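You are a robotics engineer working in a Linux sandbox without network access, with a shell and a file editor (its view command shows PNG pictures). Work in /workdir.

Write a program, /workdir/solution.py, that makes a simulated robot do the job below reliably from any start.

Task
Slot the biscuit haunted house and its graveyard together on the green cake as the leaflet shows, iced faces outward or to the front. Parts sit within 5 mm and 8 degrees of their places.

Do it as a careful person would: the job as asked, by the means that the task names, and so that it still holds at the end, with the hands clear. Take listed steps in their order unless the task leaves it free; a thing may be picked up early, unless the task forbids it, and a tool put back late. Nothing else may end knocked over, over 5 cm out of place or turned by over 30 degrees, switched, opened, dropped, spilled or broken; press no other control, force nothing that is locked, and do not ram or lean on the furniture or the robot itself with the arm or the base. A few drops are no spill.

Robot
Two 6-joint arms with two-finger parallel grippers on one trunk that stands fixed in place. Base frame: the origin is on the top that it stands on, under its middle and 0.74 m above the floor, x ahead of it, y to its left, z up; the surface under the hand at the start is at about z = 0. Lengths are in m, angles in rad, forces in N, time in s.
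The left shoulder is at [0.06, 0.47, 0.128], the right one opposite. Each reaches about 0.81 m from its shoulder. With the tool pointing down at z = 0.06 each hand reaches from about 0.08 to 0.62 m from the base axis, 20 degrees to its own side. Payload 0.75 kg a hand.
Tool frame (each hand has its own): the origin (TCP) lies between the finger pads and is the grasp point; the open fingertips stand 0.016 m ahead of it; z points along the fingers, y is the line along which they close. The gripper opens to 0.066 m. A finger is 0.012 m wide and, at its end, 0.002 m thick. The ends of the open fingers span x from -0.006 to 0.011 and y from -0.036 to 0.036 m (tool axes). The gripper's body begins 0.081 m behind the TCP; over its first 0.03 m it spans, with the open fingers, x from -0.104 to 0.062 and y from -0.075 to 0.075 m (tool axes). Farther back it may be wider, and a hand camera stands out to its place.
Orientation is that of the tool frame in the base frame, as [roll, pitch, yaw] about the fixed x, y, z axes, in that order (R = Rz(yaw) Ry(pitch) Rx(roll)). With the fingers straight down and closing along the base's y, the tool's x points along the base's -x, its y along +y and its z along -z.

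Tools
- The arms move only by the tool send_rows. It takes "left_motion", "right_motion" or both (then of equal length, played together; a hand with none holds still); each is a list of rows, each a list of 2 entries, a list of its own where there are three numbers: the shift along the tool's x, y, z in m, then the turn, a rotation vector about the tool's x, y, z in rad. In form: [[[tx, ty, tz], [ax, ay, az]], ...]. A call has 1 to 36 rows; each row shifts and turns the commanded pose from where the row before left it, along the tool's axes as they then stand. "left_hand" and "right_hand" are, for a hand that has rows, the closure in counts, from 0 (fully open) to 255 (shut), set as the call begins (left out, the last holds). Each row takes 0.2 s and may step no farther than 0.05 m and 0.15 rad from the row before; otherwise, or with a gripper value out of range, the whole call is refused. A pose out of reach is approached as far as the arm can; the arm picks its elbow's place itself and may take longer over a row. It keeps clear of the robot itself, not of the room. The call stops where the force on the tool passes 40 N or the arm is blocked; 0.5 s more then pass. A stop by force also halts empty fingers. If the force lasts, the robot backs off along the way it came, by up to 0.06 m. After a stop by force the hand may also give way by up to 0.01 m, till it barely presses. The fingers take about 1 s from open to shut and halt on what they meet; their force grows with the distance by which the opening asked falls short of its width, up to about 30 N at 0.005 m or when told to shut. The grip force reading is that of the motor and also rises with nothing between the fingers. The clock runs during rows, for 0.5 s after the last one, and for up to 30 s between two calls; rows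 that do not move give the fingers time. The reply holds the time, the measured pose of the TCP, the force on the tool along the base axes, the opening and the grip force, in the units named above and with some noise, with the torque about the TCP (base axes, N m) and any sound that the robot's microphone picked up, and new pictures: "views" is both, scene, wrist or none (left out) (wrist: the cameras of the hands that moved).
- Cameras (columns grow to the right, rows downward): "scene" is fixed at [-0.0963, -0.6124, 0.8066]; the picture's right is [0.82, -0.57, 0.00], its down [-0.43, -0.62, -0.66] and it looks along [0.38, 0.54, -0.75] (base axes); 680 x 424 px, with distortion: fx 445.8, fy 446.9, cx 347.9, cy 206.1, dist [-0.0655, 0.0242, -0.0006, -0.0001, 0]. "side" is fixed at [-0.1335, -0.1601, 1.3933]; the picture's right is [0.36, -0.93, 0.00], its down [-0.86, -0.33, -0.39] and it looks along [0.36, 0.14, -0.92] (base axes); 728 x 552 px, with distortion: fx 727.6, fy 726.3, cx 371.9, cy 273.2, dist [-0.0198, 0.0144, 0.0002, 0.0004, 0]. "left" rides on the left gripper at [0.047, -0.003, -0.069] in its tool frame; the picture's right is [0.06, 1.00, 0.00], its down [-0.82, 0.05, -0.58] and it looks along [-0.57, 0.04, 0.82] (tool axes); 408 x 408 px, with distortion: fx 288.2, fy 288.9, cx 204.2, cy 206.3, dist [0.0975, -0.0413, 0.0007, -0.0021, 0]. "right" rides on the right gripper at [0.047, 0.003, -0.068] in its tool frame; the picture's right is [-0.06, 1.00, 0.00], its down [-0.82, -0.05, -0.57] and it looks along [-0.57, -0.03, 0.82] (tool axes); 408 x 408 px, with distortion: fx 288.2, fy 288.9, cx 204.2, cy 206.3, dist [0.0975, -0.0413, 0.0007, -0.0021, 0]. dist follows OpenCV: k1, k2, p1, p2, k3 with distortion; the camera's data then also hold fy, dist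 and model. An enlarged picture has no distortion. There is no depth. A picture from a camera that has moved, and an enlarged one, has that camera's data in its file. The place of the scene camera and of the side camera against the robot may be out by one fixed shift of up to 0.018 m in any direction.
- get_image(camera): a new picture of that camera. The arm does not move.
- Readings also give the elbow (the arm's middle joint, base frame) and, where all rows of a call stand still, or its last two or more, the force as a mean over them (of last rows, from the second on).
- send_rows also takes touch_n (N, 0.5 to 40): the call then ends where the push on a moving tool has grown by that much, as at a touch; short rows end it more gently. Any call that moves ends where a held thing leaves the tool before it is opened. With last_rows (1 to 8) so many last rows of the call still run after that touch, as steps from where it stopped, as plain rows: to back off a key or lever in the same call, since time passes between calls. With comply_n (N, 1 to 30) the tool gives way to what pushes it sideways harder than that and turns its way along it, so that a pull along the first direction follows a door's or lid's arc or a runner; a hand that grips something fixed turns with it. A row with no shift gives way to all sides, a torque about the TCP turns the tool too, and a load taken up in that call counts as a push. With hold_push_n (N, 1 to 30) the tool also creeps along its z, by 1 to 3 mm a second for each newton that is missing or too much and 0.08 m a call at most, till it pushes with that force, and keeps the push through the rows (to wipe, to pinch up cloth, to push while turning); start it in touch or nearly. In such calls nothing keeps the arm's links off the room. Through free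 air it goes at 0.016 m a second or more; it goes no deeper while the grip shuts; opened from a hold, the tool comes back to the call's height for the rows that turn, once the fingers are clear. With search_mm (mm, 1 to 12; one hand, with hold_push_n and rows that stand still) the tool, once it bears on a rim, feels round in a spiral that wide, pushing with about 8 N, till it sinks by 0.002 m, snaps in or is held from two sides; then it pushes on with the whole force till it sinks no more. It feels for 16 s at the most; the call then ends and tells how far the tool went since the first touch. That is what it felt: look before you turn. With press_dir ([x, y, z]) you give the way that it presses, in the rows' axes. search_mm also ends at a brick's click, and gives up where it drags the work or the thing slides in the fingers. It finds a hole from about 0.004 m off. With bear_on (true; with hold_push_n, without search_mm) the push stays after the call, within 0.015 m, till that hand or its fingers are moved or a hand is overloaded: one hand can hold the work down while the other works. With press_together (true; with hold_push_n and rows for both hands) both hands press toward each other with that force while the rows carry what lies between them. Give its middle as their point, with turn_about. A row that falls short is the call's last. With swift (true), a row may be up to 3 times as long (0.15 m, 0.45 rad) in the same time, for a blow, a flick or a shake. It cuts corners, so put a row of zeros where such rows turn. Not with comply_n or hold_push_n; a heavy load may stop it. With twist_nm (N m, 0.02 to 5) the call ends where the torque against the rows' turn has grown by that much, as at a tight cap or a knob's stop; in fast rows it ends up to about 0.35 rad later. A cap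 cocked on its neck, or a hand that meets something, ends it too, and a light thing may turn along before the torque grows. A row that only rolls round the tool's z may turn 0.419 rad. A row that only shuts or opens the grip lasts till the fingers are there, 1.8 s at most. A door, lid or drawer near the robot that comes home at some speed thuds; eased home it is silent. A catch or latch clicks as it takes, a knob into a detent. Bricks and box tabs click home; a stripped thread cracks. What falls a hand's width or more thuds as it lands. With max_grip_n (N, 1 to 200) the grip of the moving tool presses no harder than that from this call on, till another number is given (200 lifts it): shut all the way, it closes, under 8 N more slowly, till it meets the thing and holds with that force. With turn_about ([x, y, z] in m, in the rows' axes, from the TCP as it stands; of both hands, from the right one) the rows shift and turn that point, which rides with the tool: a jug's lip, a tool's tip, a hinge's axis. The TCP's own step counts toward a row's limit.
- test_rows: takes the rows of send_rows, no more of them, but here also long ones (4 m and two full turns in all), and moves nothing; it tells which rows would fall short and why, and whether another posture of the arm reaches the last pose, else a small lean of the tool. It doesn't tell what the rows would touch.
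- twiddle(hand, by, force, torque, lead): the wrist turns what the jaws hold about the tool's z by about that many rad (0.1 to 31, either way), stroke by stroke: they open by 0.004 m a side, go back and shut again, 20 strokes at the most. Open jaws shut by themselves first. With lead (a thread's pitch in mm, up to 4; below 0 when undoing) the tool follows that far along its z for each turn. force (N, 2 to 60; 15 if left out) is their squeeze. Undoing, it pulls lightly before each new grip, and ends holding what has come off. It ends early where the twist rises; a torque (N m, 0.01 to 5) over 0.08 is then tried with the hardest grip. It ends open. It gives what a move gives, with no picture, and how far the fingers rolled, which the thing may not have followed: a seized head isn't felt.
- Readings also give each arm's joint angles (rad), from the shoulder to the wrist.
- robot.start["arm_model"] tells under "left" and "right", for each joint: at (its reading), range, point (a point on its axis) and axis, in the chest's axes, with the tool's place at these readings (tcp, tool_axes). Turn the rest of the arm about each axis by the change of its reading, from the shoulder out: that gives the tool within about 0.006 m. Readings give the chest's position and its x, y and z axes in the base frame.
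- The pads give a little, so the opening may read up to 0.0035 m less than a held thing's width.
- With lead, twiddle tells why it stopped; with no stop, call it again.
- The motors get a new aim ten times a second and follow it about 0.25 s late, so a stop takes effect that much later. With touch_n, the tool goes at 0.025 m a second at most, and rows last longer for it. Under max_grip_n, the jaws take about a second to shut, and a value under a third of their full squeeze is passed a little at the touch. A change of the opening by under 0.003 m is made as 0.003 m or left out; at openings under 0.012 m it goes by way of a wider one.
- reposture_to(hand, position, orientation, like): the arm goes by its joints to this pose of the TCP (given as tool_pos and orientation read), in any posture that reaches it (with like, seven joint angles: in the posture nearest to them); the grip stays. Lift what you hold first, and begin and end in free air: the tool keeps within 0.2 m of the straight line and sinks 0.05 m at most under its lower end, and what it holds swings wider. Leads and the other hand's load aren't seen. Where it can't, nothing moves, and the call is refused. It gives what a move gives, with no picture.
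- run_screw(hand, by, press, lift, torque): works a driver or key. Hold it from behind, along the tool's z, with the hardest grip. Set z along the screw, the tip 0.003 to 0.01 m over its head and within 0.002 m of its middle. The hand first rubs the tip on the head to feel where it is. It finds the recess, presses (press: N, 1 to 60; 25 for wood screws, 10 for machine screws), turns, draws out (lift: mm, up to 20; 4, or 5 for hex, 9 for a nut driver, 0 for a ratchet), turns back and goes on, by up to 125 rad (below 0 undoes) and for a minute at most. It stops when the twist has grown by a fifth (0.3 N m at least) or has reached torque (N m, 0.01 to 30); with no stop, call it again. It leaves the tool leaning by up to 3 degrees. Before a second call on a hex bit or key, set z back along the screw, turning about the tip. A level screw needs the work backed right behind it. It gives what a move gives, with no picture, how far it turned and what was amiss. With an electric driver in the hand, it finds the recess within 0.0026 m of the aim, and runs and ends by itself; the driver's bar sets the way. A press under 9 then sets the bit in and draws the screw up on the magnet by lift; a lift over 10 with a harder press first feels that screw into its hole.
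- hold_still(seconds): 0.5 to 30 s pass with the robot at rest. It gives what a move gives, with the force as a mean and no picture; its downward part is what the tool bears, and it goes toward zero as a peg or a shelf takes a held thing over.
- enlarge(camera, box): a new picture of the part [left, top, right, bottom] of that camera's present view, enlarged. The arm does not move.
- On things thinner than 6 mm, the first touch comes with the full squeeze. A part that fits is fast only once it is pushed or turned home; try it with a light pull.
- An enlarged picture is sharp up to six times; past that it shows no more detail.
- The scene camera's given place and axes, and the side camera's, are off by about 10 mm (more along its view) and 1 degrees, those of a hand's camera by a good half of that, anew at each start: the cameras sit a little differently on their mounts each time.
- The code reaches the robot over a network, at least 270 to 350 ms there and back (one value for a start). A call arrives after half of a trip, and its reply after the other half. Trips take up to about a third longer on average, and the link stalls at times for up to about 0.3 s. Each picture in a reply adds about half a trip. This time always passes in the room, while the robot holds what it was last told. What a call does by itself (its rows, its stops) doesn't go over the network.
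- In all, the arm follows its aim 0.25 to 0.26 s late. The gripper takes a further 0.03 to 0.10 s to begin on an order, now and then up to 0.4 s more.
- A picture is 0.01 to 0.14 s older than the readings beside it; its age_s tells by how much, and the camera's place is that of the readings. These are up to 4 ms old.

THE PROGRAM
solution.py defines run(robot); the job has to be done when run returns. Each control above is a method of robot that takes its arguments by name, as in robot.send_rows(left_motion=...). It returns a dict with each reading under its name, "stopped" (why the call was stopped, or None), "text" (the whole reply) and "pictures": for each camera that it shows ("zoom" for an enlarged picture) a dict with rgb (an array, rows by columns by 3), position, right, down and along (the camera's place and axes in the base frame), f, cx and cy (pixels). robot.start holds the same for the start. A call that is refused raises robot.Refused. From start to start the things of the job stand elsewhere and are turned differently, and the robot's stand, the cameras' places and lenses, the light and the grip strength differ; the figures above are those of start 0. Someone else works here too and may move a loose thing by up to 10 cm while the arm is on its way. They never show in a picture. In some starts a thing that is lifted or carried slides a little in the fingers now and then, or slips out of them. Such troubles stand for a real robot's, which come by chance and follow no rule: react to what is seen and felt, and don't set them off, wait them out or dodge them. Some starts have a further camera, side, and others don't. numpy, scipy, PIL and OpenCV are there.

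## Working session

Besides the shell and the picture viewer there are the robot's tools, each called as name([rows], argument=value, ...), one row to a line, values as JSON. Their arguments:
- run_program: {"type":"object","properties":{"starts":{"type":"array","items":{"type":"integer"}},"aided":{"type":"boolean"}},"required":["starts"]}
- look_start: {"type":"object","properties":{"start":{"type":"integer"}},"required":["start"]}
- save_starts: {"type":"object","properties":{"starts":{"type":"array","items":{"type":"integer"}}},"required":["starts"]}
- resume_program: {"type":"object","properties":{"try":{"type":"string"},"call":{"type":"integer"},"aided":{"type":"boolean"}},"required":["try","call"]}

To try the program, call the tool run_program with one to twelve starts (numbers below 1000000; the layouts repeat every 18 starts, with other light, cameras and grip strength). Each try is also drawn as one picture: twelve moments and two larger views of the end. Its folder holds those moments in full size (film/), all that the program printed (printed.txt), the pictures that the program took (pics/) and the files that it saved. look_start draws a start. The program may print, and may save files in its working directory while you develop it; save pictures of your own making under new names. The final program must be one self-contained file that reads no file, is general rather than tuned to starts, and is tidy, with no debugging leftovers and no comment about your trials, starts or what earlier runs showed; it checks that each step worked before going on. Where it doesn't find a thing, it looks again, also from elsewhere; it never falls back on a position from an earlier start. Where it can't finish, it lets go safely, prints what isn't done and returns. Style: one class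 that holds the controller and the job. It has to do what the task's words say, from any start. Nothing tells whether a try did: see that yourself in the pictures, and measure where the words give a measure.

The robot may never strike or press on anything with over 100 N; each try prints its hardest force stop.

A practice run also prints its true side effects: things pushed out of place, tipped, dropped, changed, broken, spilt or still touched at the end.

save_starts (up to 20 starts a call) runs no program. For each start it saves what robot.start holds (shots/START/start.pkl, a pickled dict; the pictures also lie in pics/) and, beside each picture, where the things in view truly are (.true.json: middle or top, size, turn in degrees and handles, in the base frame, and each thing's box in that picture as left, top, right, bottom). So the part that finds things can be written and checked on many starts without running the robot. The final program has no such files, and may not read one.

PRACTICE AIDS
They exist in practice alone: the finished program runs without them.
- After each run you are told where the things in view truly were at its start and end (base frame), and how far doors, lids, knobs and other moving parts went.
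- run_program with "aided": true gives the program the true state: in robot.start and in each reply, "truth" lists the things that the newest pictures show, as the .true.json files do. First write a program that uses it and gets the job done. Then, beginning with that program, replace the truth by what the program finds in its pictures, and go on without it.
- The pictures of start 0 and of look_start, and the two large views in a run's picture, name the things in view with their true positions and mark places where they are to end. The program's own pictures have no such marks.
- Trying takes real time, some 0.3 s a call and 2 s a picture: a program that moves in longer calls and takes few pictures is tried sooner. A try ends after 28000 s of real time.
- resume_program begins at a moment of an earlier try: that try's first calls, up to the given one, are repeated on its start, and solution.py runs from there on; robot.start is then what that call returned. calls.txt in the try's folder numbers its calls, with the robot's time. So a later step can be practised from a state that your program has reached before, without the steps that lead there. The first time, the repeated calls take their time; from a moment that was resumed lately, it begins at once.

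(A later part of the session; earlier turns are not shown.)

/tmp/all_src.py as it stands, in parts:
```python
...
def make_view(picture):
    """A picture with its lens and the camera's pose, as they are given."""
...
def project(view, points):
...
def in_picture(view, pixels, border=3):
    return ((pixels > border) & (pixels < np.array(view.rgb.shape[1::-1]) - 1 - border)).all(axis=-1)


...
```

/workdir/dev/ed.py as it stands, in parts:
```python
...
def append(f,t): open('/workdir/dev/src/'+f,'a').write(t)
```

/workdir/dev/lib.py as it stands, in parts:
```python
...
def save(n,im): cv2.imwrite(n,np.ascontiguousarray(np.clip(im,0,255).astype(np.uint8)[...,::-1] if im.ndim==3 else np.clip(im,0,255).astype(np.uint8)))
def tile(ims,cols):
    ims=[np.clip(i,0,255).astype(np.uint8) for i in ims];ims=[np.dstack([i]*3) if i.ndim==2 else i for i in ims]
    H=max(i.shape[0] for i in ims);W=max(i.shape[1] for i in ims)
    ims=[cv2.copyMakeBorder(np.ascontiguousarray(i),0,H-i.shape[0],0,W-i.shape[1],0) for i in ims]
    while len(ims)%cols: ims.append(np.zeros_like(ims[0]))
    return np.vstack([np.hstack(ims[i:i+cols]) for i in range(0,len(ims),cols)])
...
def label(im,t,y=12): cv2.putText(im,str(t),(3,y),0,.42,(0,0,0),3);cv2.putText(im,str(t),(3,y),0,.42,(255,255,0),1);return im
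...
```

```bash
cd /workdir/dev; cat t11.py; cat lib.py | head -80; cat ed.py; cat show.py; cat sp.py; cat lg.sh tr.sh; ls; ls ../runs | tail -30
```

```text
from sim import *
b=world(0);sh=SHAPES['pumpkin'];ims=[]
def crop(v,T,others,txt):
    s=(sh,T);px=project(v,apply(T,np.r_[sh.balls[:,:3],sh.box*(.8,1,.8)]));c=(px.min(0)+px.max(0))/2;h=np.ptp(px,axis=0).max()*.5+4;k=110/h
    M=np.array([[k,0,110-k*c[0]],[0,k,110-k*c[1]]]);im=cv2.warpAffine(v.rgb,M,(220,220),flags=cv2.INTER_CUBIC).clip(0,255).astype(np.uint8)
    for u in project(v,visible_edges(v,[s],HERE,others+[s])[0]): cv2.circle(im,tuple((16*(M[:,:2]@u+M[:,2])).astype(int)),9,(0,0,255),-1,cv2.LINE_AA,4)
    return label(im,txt)
for run in sys.argv[1:]:
    for d in kept(run):
        if d['tag']=='fit' and d['name']=='pumpkin' and len(d['views'])==2:
            V,others=opened(d);t=time.time();others=others[:1]
            c=d['prior']@pose(sh.centre);held=c[2,3]>.05
            T=likeliest(V,sh,c@leanings((50 if held else 180)*DEG,7*DEG)@pose(-sh.centre),grid(*[(1.5*MM*a,3 if held else 1) for a in np.eye(3)]),others)
            b.things=lambda *a:others
            for sp in ((7,5,4,3),(3,2,2)):
                F=T@pose(sh.centre);inner=pose(-sh.centre)
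                fit=refine([(v,visible_edges(v,[(sh,T)],F,others+[(sh,T)])) for v in V],F,[.002]*3+[.1,.01,.1],sp);T=fit.pose@inner
            print(run,d['call'],round(fit.support,2),fit.count,apply(T,sh.centre)*1e3,T[:3,1],round(time.time()-t,1))
            ims+=[crop(v,T,others,f"{run[9:]}:{d['call']} {fit.support:.2f}") for v in V]
save('/tmp/a.png',tile(ims,8))
"""loads the program's sections for offline work"""
import glob,os
_d=os.path.dirname(os.path.abspath(__file__))
open('/tmp/all_src.py','w').write(''.join(open(_f).read() for _f in sorted(glob.glob(_d+'/src/*.py'))))
exec(compile(open('/tmp/all_src.py').read(),'/tmp/all_src.py','exec'))
import pickle,json,sys,time
np.set_printoptions(precision=2,suppress=True,linewidth=170)
def save(n,im): cv2.imwrite(n,np.ascontiguousarray(np.clip(im,0,255).astype(np.uint8)[...,::-1] if im.ndim==3 else np.clip(im,0,255).astype(np.uint8)))
def tile(ims,cols):
    ims=[np.clip(i,0,255).astype(np.uint8) for i in ims];ims=[np.dstack([i]*3) if i.ndim==2 else i for i in ims]
    H=max(i.shape[0] for i in ims);W=max(i.shape[1] for i in ims)
    ims=[cv2.copyMakeBorder(np.ascontiguousarray(i),0,H-i.shape[0],0,W-i.shape[1],0) for i in ims]
    while len(ims)%cols: ims.append(np.zeros_like(ims[0]))
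    return np.vstack([np.hstack(ims[i:i+cols]) for i in range(0,len(ims),cols)])
def draw(view,P,k=1,col=(255,0,255),im=None,r=10):
    if im is None: im=cv2.resize(np.clip(view.rgb,0,255).astype(np.uint8),None,fx=k,fy=k,interpolation=cv2.INTER_CUBIC)
    if len(P):
      for u in project(view,np.asarray(P)):
        if np.abs(u).max()<3000: cv2.circle(im,(int(((u[0]+.5)*k-.5)*16),int(((u[1]+.5)*k-.5)*16)),r,col,-1,cv2.LINE_AA,4)
    return im
def label(im,t,y=12): cv2.putText(im,str(t),(3,y),0,.42,(0,0,0),3);cv2.putText(im,str(t),(3,y),0,.42,(255,255,0),1);return im
def rectify(view,T,ur,vr,res=.25,g=10,z=0):
    """picture on the plane z of the frame T (mm)"""
    u=np.arange(ur[0],ur[1],res);v=np.arange(vr[1],vr[0],-res)
    P=np.stack([*np.meshgrid(u,v),np.full((len(v),len(u)),float(z))],-1)*MM
    im=np.clip(cv2.remap(view.rgb,project(view,apply(T,P)).astype(np.float32),None,cv2.INTER_CUBIC),0,255).astype(np.uint8)
    if g:
        ov=im.copy()
        for k in np.arange(np.ceil(ur[0]/g),ur[1]/g):
            x=int(round((k*g-ur[0])/res));cv2.line(ov,(x,0),(x,len(v)),(0,255,255) if k%5 else (255,255,0),1)
        for k in np.arange(np.ceil(vr[0]/g),vr[1]/g):
            y=int(round((vr[1]-k*g)/res));cv2.line(ov,(0,y),(len(u),y),(0,255,255) if k%5 else (255,255,0),1)
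        im=cv2.addWeighted(im,.75,ov,.25,0)
        for k in np.arange(np.ceil(ur[0]/g),ur[1]/g): cv2.putText(im,str(int(k*g)),(int((k*g-ur[0])/res)-8,10),0,.33,(255,255,255),1)
        for k in np.arange(np.ceil(vr[0]/g),vr[1]/g): cv2.putText(im,str(int(k*g)),(0,int((vr[1]-k*g)/res)+4),0,.33,(255,255,255),1)
    return im
_BY={**SHAPES,'cake':CAKE,'rack':RACK,**dict(enumerate(FINGER_BLOCKS+HAND_BLOCKS+UPPER_BLOCKS+FOREARM_BLOCKS))}
def kept(run):
    out=[]
    with open(sorted(glob.glob(f'/workdir/runs/{run}*/keep.pkl'),key=len)[0],'rb') as f:
        while True:
            try: d=pickle.load(f)
            except Exception: break
            if 'view' in d: d['view'].rgb=d['view'].rgb.astype(np.float32)
            out.append(d)
    return out
def opened(d):
    V=[]
    for v in d['views']:
        v=Record(**v);v.rgb=cv2.imdecode(v.jpg,1).astype(np.float32);v.vague=[(_BY[n],T) for n,T in v.vague];V.append(v)
    return V,[(_BY[n],T) for n,T in d['others']]
def shown(d,k=1,prior=False):
    V,others=opened(d);ims=[]
    for v in V:
        if d['tag']=='rack': e=visible_edges(v,others,HERE,others);im=draw(v,e[0],k,r=7)
        else:
            s=(SHAPES[d['name']],d['result']);im=None
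            im=draw(v,visible_edges(v,[(CAKE,d['cake'])],HERE,others[1:]+[s])[0],k,(0,255,255),r=5*k)
            if prior: im=draw(v,visible_edges(v,[(s[0],d['prior'])],HERE,others)[0],k,(255,255,0),im,r=5*k)
            im=draw(v,visible_edges(v,[s],HERE,others+[s])[0],k,im=im,r=6*k)
        ims.append(label(im,f"{d['call']} {d['name']} {v.arm}"))
    return ims
def scatter(r,xr,yr,title='',size=(400,330),im=None,col=(0,0,200)):
    W,H=size
    f=lambda x,y:(int((x-xr[0])/(xr[1]-xr[0])*W),int((yr[1]-y)/(yr[1]-yr[0])*H))
    if im is None:
        im=np.full((H,W,3),255,np.uint8)
        for rg,k in ((xr,0),(yr,1)):
            st=10**np.floor(np.log10((rg[1]-rg[0])/2.5))
            for t in np.arange(np.ceil(rg[0]/st)*st,rg[1],st):
                a,b=(f(t,yr[0]),f(t,yr[1])) if k==0 else (f(xr[0],t),f(xr[1],t));cv2.line(im,a,b,(210,210,210));cv2.putText(im,f'{t:g}'[:5],(a[0]+2,a[1]-3),0,.35,(0,0,0))
    for p in r: cv2.circle(im,tuple(16*np.array(f(p[0],p[1]))),int(16*(p[2] if len(p)>2 else 1.5)),col,-1,cv2.LINE_AA,4)
    return label(im,title)
def sub(f,a,b,n=1):
    s=open('/workdir/dev/src/'+f).read(); assert s.count(a)>=1,(f,a); open('/workdir/dev/src/'+f,'w').write(s.replace(a,b,n))
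def between(f,a,b,new):
    s=open('/workdir/dev/src/'+f).read(); i=s.index(a); j=s.index(b,i) if b else len(s); open('/workdir/dev/src/'+f,'w').write(s[:i]+new+s[j:])
def append(f,t): open('/workdir/dev/src/'+f,'a').write(t)
# show.py run first last [scale] [cols] [name]
from lib import *
a=sys.argv;k=int(a[4]) if len(a)>4 else 1;cols=int(a[5]) if len(a)>5 else 4
ims=[im for d in kept(a[1]) if int(a[2])<=d['call']<=int(a[3]) and (len(a)<7 or a[6] in d['name']) for im in shown(d,k,k>1)]
print(len(ims));save('/tmp/a.png',tile(ims[:20],cols))
from lib import *
# sp.py RUN call,call,... : crops round the fitted part
ims=[]
for arg in sys.argv[1:]:
    run,calls=arg.split(':');calls=list(map(int,calls.split(',')))
    for d in kept(run):
        if d['tag']=='fit' and d['call'] in calls:
            V,others=opened(d);sh=SHAPES[d['name']];s=(sh,d['result'])
            for v in V:
                px=project(v,apply(d['result'],np.r_[sh.balls[:,:3],sh.box]));c=(px.min(0)+px.max(0))/2;h=np.ptp(px,axis=0).max()*.5+8;k=150/h
                M=np.array([[k,0,150-k*c[0]],[0,k,150-k*c[1]]]);im=cv2.warpAffine(v.rgb,M,(300,300),flags=cv2.INTER_CUBIC).clip(0,255).astype(np.uint8)
                for u in project(v,visible_edges(v,[s],HERE,others+[s])[0]): cv2.circle(im,tuple((16*(M[:,:2]@u+M[:,2])).astype(int)),9,(0,0,255),-1,cv2.LINE_AA,4)
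                ims.append(label(im,f"{run[9:]}:{d['call']} {v.arm} x{k:.1f}"))
save('/tmp/a.png',tile(ims,6))
#!/bin/bash
# lg.sh RUN from to : compact log
f=$(ls -d /workdir/runs/$1*)/log.txt
awk -v a=${2:-0} -v b=${3:-99999} '$1+0>=a && $1+0<=b || $1!~/^[0-9]+$/' $f | awk '/ closed /{printf "%s/%s/%s ", $(NF-2),$(NF-1),$NF; c=1; next} {if(c){print ""; c=0}; print}' | sed 's/np.float64//g; s/np.int64//g; s/  */ /g' | cut -c1-300
#!/bin/bash
# tr.sh RUN pattern before : log before each matching trouble
./lg.sh $1 | grep -v "travel\|vantage\|true up" | grep -B${3:-12} "$2" | cut -c1-170
ba.py
build.sh
c1.pkl
c1.py
c10.py
c11.py
c12.py
c2.py
c3.py
c4.py
c5.py
c6.py
c7.py
c8.py
c9.py
cakefit.py
cakeviews.pkl
cakex.npy
calib.py
cals
cv2.pkl
dbg.py
ed.py
ef.py
fitout.py
fixed.pkl
fric.py
kin.py
kin2.py
lg.sh
lib.py
mlib.py
show.py
sim.py
sp.py
src
src_old
t1.py
t10.py
t11.py
t2.py
t3.py
t4.py
t5.py
t6.py
t7.py
t8.py
t9.py
tr.sh
vt.py
x1.py
x10.py
x2.py
x3.py
x4.py
x5.py
x6.py
x7.py
x8.py
x9.py
x_cal.py
x_util.py
034_start5
035_start0
035_start5
035_start9
036_start1
036_start12
036_start6
037_start0
037_start11
037_start16
037_start3
037_start4
037_start7
038_start0
038_start16
038_start4
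039_start19
039_start20
039_start21
039_start26
039_start28
039_start31
040_start20
040_start26
041_start18
041_start2
041_start23
041_start34
041_start39
041_start8
```

```bash
cd /workdir/dev; cat sim.py; cat t8.py | head -40; python - <<'E'
import json,glob
for s in range(18):
    f=sorted(glob.glob(f'/workdir/shots/{s}/**/*scene*.true.json',recursive=True))[0]
    t=json.load(open(f)); t=t['things'] if isinstance(t,dict) else t
    for x in t:
        if 'pumpkin' in str(x.get('name','')): print(s,{k:v for k,v in x.items() if k not in('box',)})
E
```

```text
"""offline planning harness: perfect arms, true poses"""
from lib import *
src=''.join(open(f).read() for f in sorted(glob.glob('/workdir/dev/src/[m-y]*.py')))
VERB=[0]
Builder.note=lambda self,*a: print('   ',*[round(float(x),3) if isinstance(x,(float,np.floating)) else x for x in a]) if VERB[0] else None
Builder.keep=lambda *a:None
F=pickle.load(open('/workdir/dev/fixed.pkl','rb'))
def world(s):
    st=pickle.load(open(f'/workdir/shots/{s}/start.pkl','rb'))
    b=Builder(Record(start=st))
    th={(t['name'],tuple(t['centre'])):t for c in('side','scene') for t in json.load(open(f'/workdir/shots/{s}/pics/000_{c}.true.json'))['things']}.values()
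    T=F[s,'side'][1]; b.scene=b.cake=flat_pose(T[0,3],T[1,3],CAKE_TOP,0)
    for side,ref in (('left','gingerbread house front'),('right','plain gingerbread gable')):
        r=[t for t in th if t['name']==ref][0]; b.racks[side]=flat_pose(*r['centre'][:2],0,(r['yaw']+90)*DEG)
    for p in b.parts:
        if p.rack: p.pose=b.racks[p.rack]@p.seat
        else:
            t=[t for t in th if 'pump' in t['name']][0]; p.pose=flat_pose(*t['centre'][:2],0,0)@UPRIGHT
            if t['tilt']: p.pose=pose((*t['centre'][:2],.0145))@spin(Z,90*DEG)@UPRIGHT@spin(X,t['tilt']*DEG)@pose(-p.shape.centre)
    return b
from lib import *
for s in range(18):
  st=pickle.load(open(f'/workdir/shots/{s}/start.pkl','rb'))
  t=[t for c in('side','scene') for t in json.load(open(f'/workdir/shots/{s}/pics/000_{c}.true.json'))['things'] if 'pump' in t['name']][0]
  out=[]
  for c in ('scene','side','right'):
    sp=orange_spots(make_view(st['pictures'][c]))
    out.append(c+' '+' '.join('*%d'%(length(p[:2]-t['centre'][:2])*1e3) if length(p[:2]-t['centre'][:2])<.05 else '(%.2f,%.2f)'%tuple(p[:2]) for p in sp))
  print(s,' | '.join(out))
0 {'name': 'sugar pumpkin', 'centre': [0.304, -0.503, 0.023], 'size': [0.032, 0.032, 0.045], 'yaw': -19.0, 'tilt': 0, 'foot_top_z': [0.0, 0.045]}
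1 {'name': 'sugar pumpkin', 'centre': [0.179, -0.164, 0.023], 'size': [0.032, 0.032, 0.045], 'yaw': -27.0, 'tilt': 0, 'foot_top_z': [0.0, 0.045]}
2 {'name': 'sugar pumpkin', 'centre': [0.552, -0.148, 0.023], 'size': [0.032, 0.032, 0.045], 'yaw': 56.0, 'tilt': 0, 'foot_top_z': [0.0, 0.045]}
3 {'name': 'sugar pumpkin', 'centre': [0.015, -0.194, 0.023], 'size': [0.032, 0.032, 0.045], 'yaw': -13.0, 'tilt': 0, 'foot_top_z': [0.0, 0.045]}
4 {'name': 'sugar pumpkin', 'centre': [0.225, -0.46, 0.023], 'size': [0.032, 0.032, 0.045], 'yaw': 39.0, 'tilt': 0, 'foot_top_z': [0.0, 0.045]}
5 {'name': 'sugar pumpkin', 'centre': [0.562, -0.306, 0.023], 'size': [0.032, 0.032, 0.045], 'yaw': 15.0, 'tilt': 0, 'foot_top_z': [0.0, 0.045]}
6 {'name': 'sugar pumpkin', 'centre': [0.252, -0.434, 0.023], 'size': [0.032, 0.032, 0.045], 'yaw': 173.0, 'tilt': 0, 'foot_top_z': [0.0, 0.045]}
7 {'name': 'sugar pumpkin', 'centre': [0.052, -0.099, 0.023], 'size': [0.032, 0.032, 0.045], 'yaw': 41.0, 'tilt': 0, 'foot_top_z': [0.0, 0.045]}
8 {'name': 'sugar pumpkin', 'centre': [0.241, -0.376, 0.018], 'size': [0.032, 0.032, 0.045], 'yaw': 147.0, 'tilt': 137, 'foot_top_z': [-0.014, 0.05]}
9 {'name': 'sugar pumpkin', 'centre': [0.164, -0.022, 0.023], 'size': [0.032, 0.032, 0.045], 'yaw': -71.0, 'tilt': 0, 'foot_top_z': [0.0, 0.045]}
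10 {'name': 'sugar pumpkin', 'centre': [0.097, -0.108, 0.023], 'size': [0.032, 0.032, 0.045], 'yaw': -31.0, 'tilt': 0, 'foot_top_z': [0.0, 0.045]}
11 {'name': 'sugar pumpkin', 'centre': [0.081, -0.192, 0.023], 'size': [0.032, 0.032, 0.045], 'yaw': -122.0, 'tilt': 0, 'foot_top_z': [0.0, 0.045]}
12 {'name': 'sugar pumpkin', 'centre': [0.05, -0.143, 0.023], 'size': [0.032, 0.032, 0.045], 'yaw': 106.0, 'tilt': 0, 'foot_top_z': [0.0, 0.045]}
13 {'name': 'sugar pumpkin', 'centre': [0.332, -0.349, 0.023], 'size': [0.032, 0.032, 0.045], 'yaw': -36.0, 'tilt': 0, 'foot_top_z': [0.0, 0.045]}
14 {'name': 'sugar pumpkin', 'centre': [0.553, -0.242, 0.023], 'size': [0.032, 0.032, 0.045], 'yaw': -162.0, 'tilt': 0, 'foot_top_z': [0.0, 0.045]}
15 {'name': 'sugar pumpkin', 'centre': [0.069, -0.161, 0.023], 'size': [0.032, 0.032, 0.045], 'yaw': 105.0, 'tilt': 0, 'foot_top_z': [0.0, 0.045]}
16 {'name': 'sugar pumpkin', 'centre': [0.319, -0.308, 0.012], 'size': [0.032, 0.032, 0.045], 'yaw': 38.0, 'tilt': 66, 'foot_top_z': [-0.017, 0.041]}
17 {'name': 'sugar pumpkin', 'centre': [0.133, -0.326, 0.023], 'size': [0.032, 0.032, 0.045], 'yaw': 157.0, 'tilt': 0, 'foot_top_z': [0.0, 0.045]}
```

```bash
cd /workdir/dev; ls ../runs/041_start39/pics | head -50; python - <<'E'
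from lib import *
ims=[]
for s in range(0,18,2):
  st=pickle.load(open(f'/workdir/shots/{s}/start.pkl','rb'))
  ims.append(label(cv2.resize(st['pictures']['scene']['rgb'],None,fx=.7,fy=.7,interpolation=cv2.INTER_AREA),s))
save('/tmp/a.png',tile(ims,3))
E
```

```text
000_left.json
000_left.png
000_right.json
000_right.png
000_scene.json
000_scene.png
000_side.json
000_side.png
006_left.json
006_left.png
011_left.json
011_left.png
014_left.json
014_left.png
019_left.json
019_left.png
022_left.json
022_left.png
025_left.json
025_left.png
030_left.json
030_left.png
036_right.json
036_right.png
041_right.json
041_right.png
044_right.json
044_right.png
046_right.json
046_right.png
050_right.json
050_right.png
054_right.json
054_right.png
058_right.json
058_right.png
062_left.json
062_left.png
064_right.json
064_right.png
067_right.json
067_right.png
069_right.json
069_right.png
071_right.json
071_right.png
074_right.json
074_right.png
076_right.json
076_right.png
```

View /tmp/a.png

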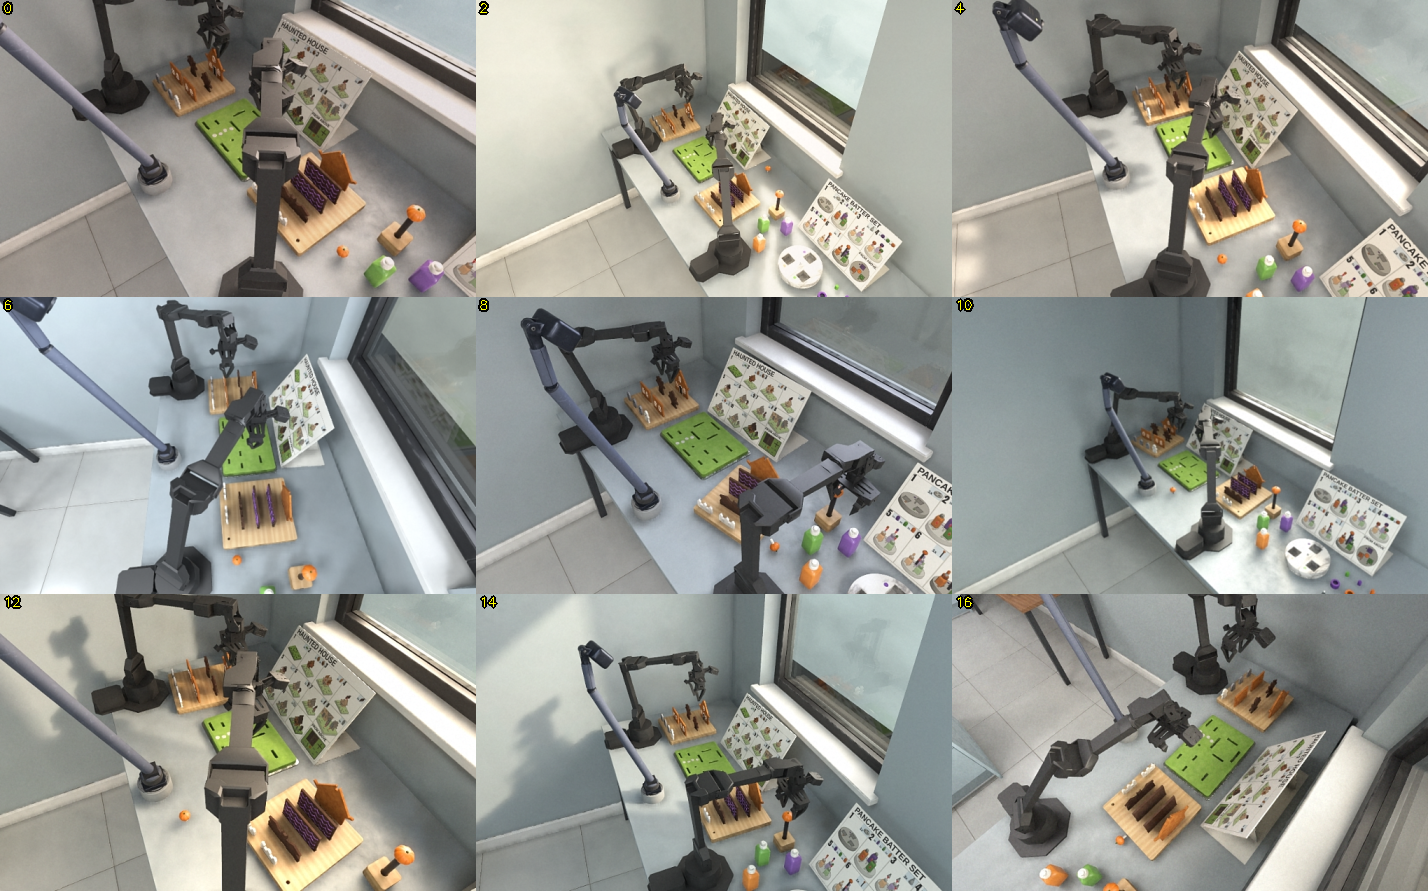

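```bash
cd /workdir/dev; python - <<'E'
from lib import *
for f in sorted(glob.glob('/workdir/runs/041_start39/pics/0[6-9]*_right.json')):
    c=json.load(open(f)); c['rgb']=cv2.imread(f[:-4]+'png')[...,::-1]
    if 'f' not in c: print(c.keys())
    v=make_view(c); u=project(v,np.array([[.015,-.194,.028]]))[0]
    if in_picture(v,u,-30):
        x,y=u.astype(int); P=v.rgb[max(y-40,0):y+40,max(x-40,0):x+40].reshape(-1,3); P=P[P[:,0]-P[:,2]>30]
        print(f[-14:],u,len(P),np.percentile(P,[10,50,90],axis=0).tolist() if len(P) else '')
E
```

```text
083_right.json [180.62  39.18] 1000 [[194.9, 139.0, 75.0], [252.0, 174.5, 121.0], [255.0, 216.0, 168.0]]
088_right.json [ 85.23 199.36] 0 
```

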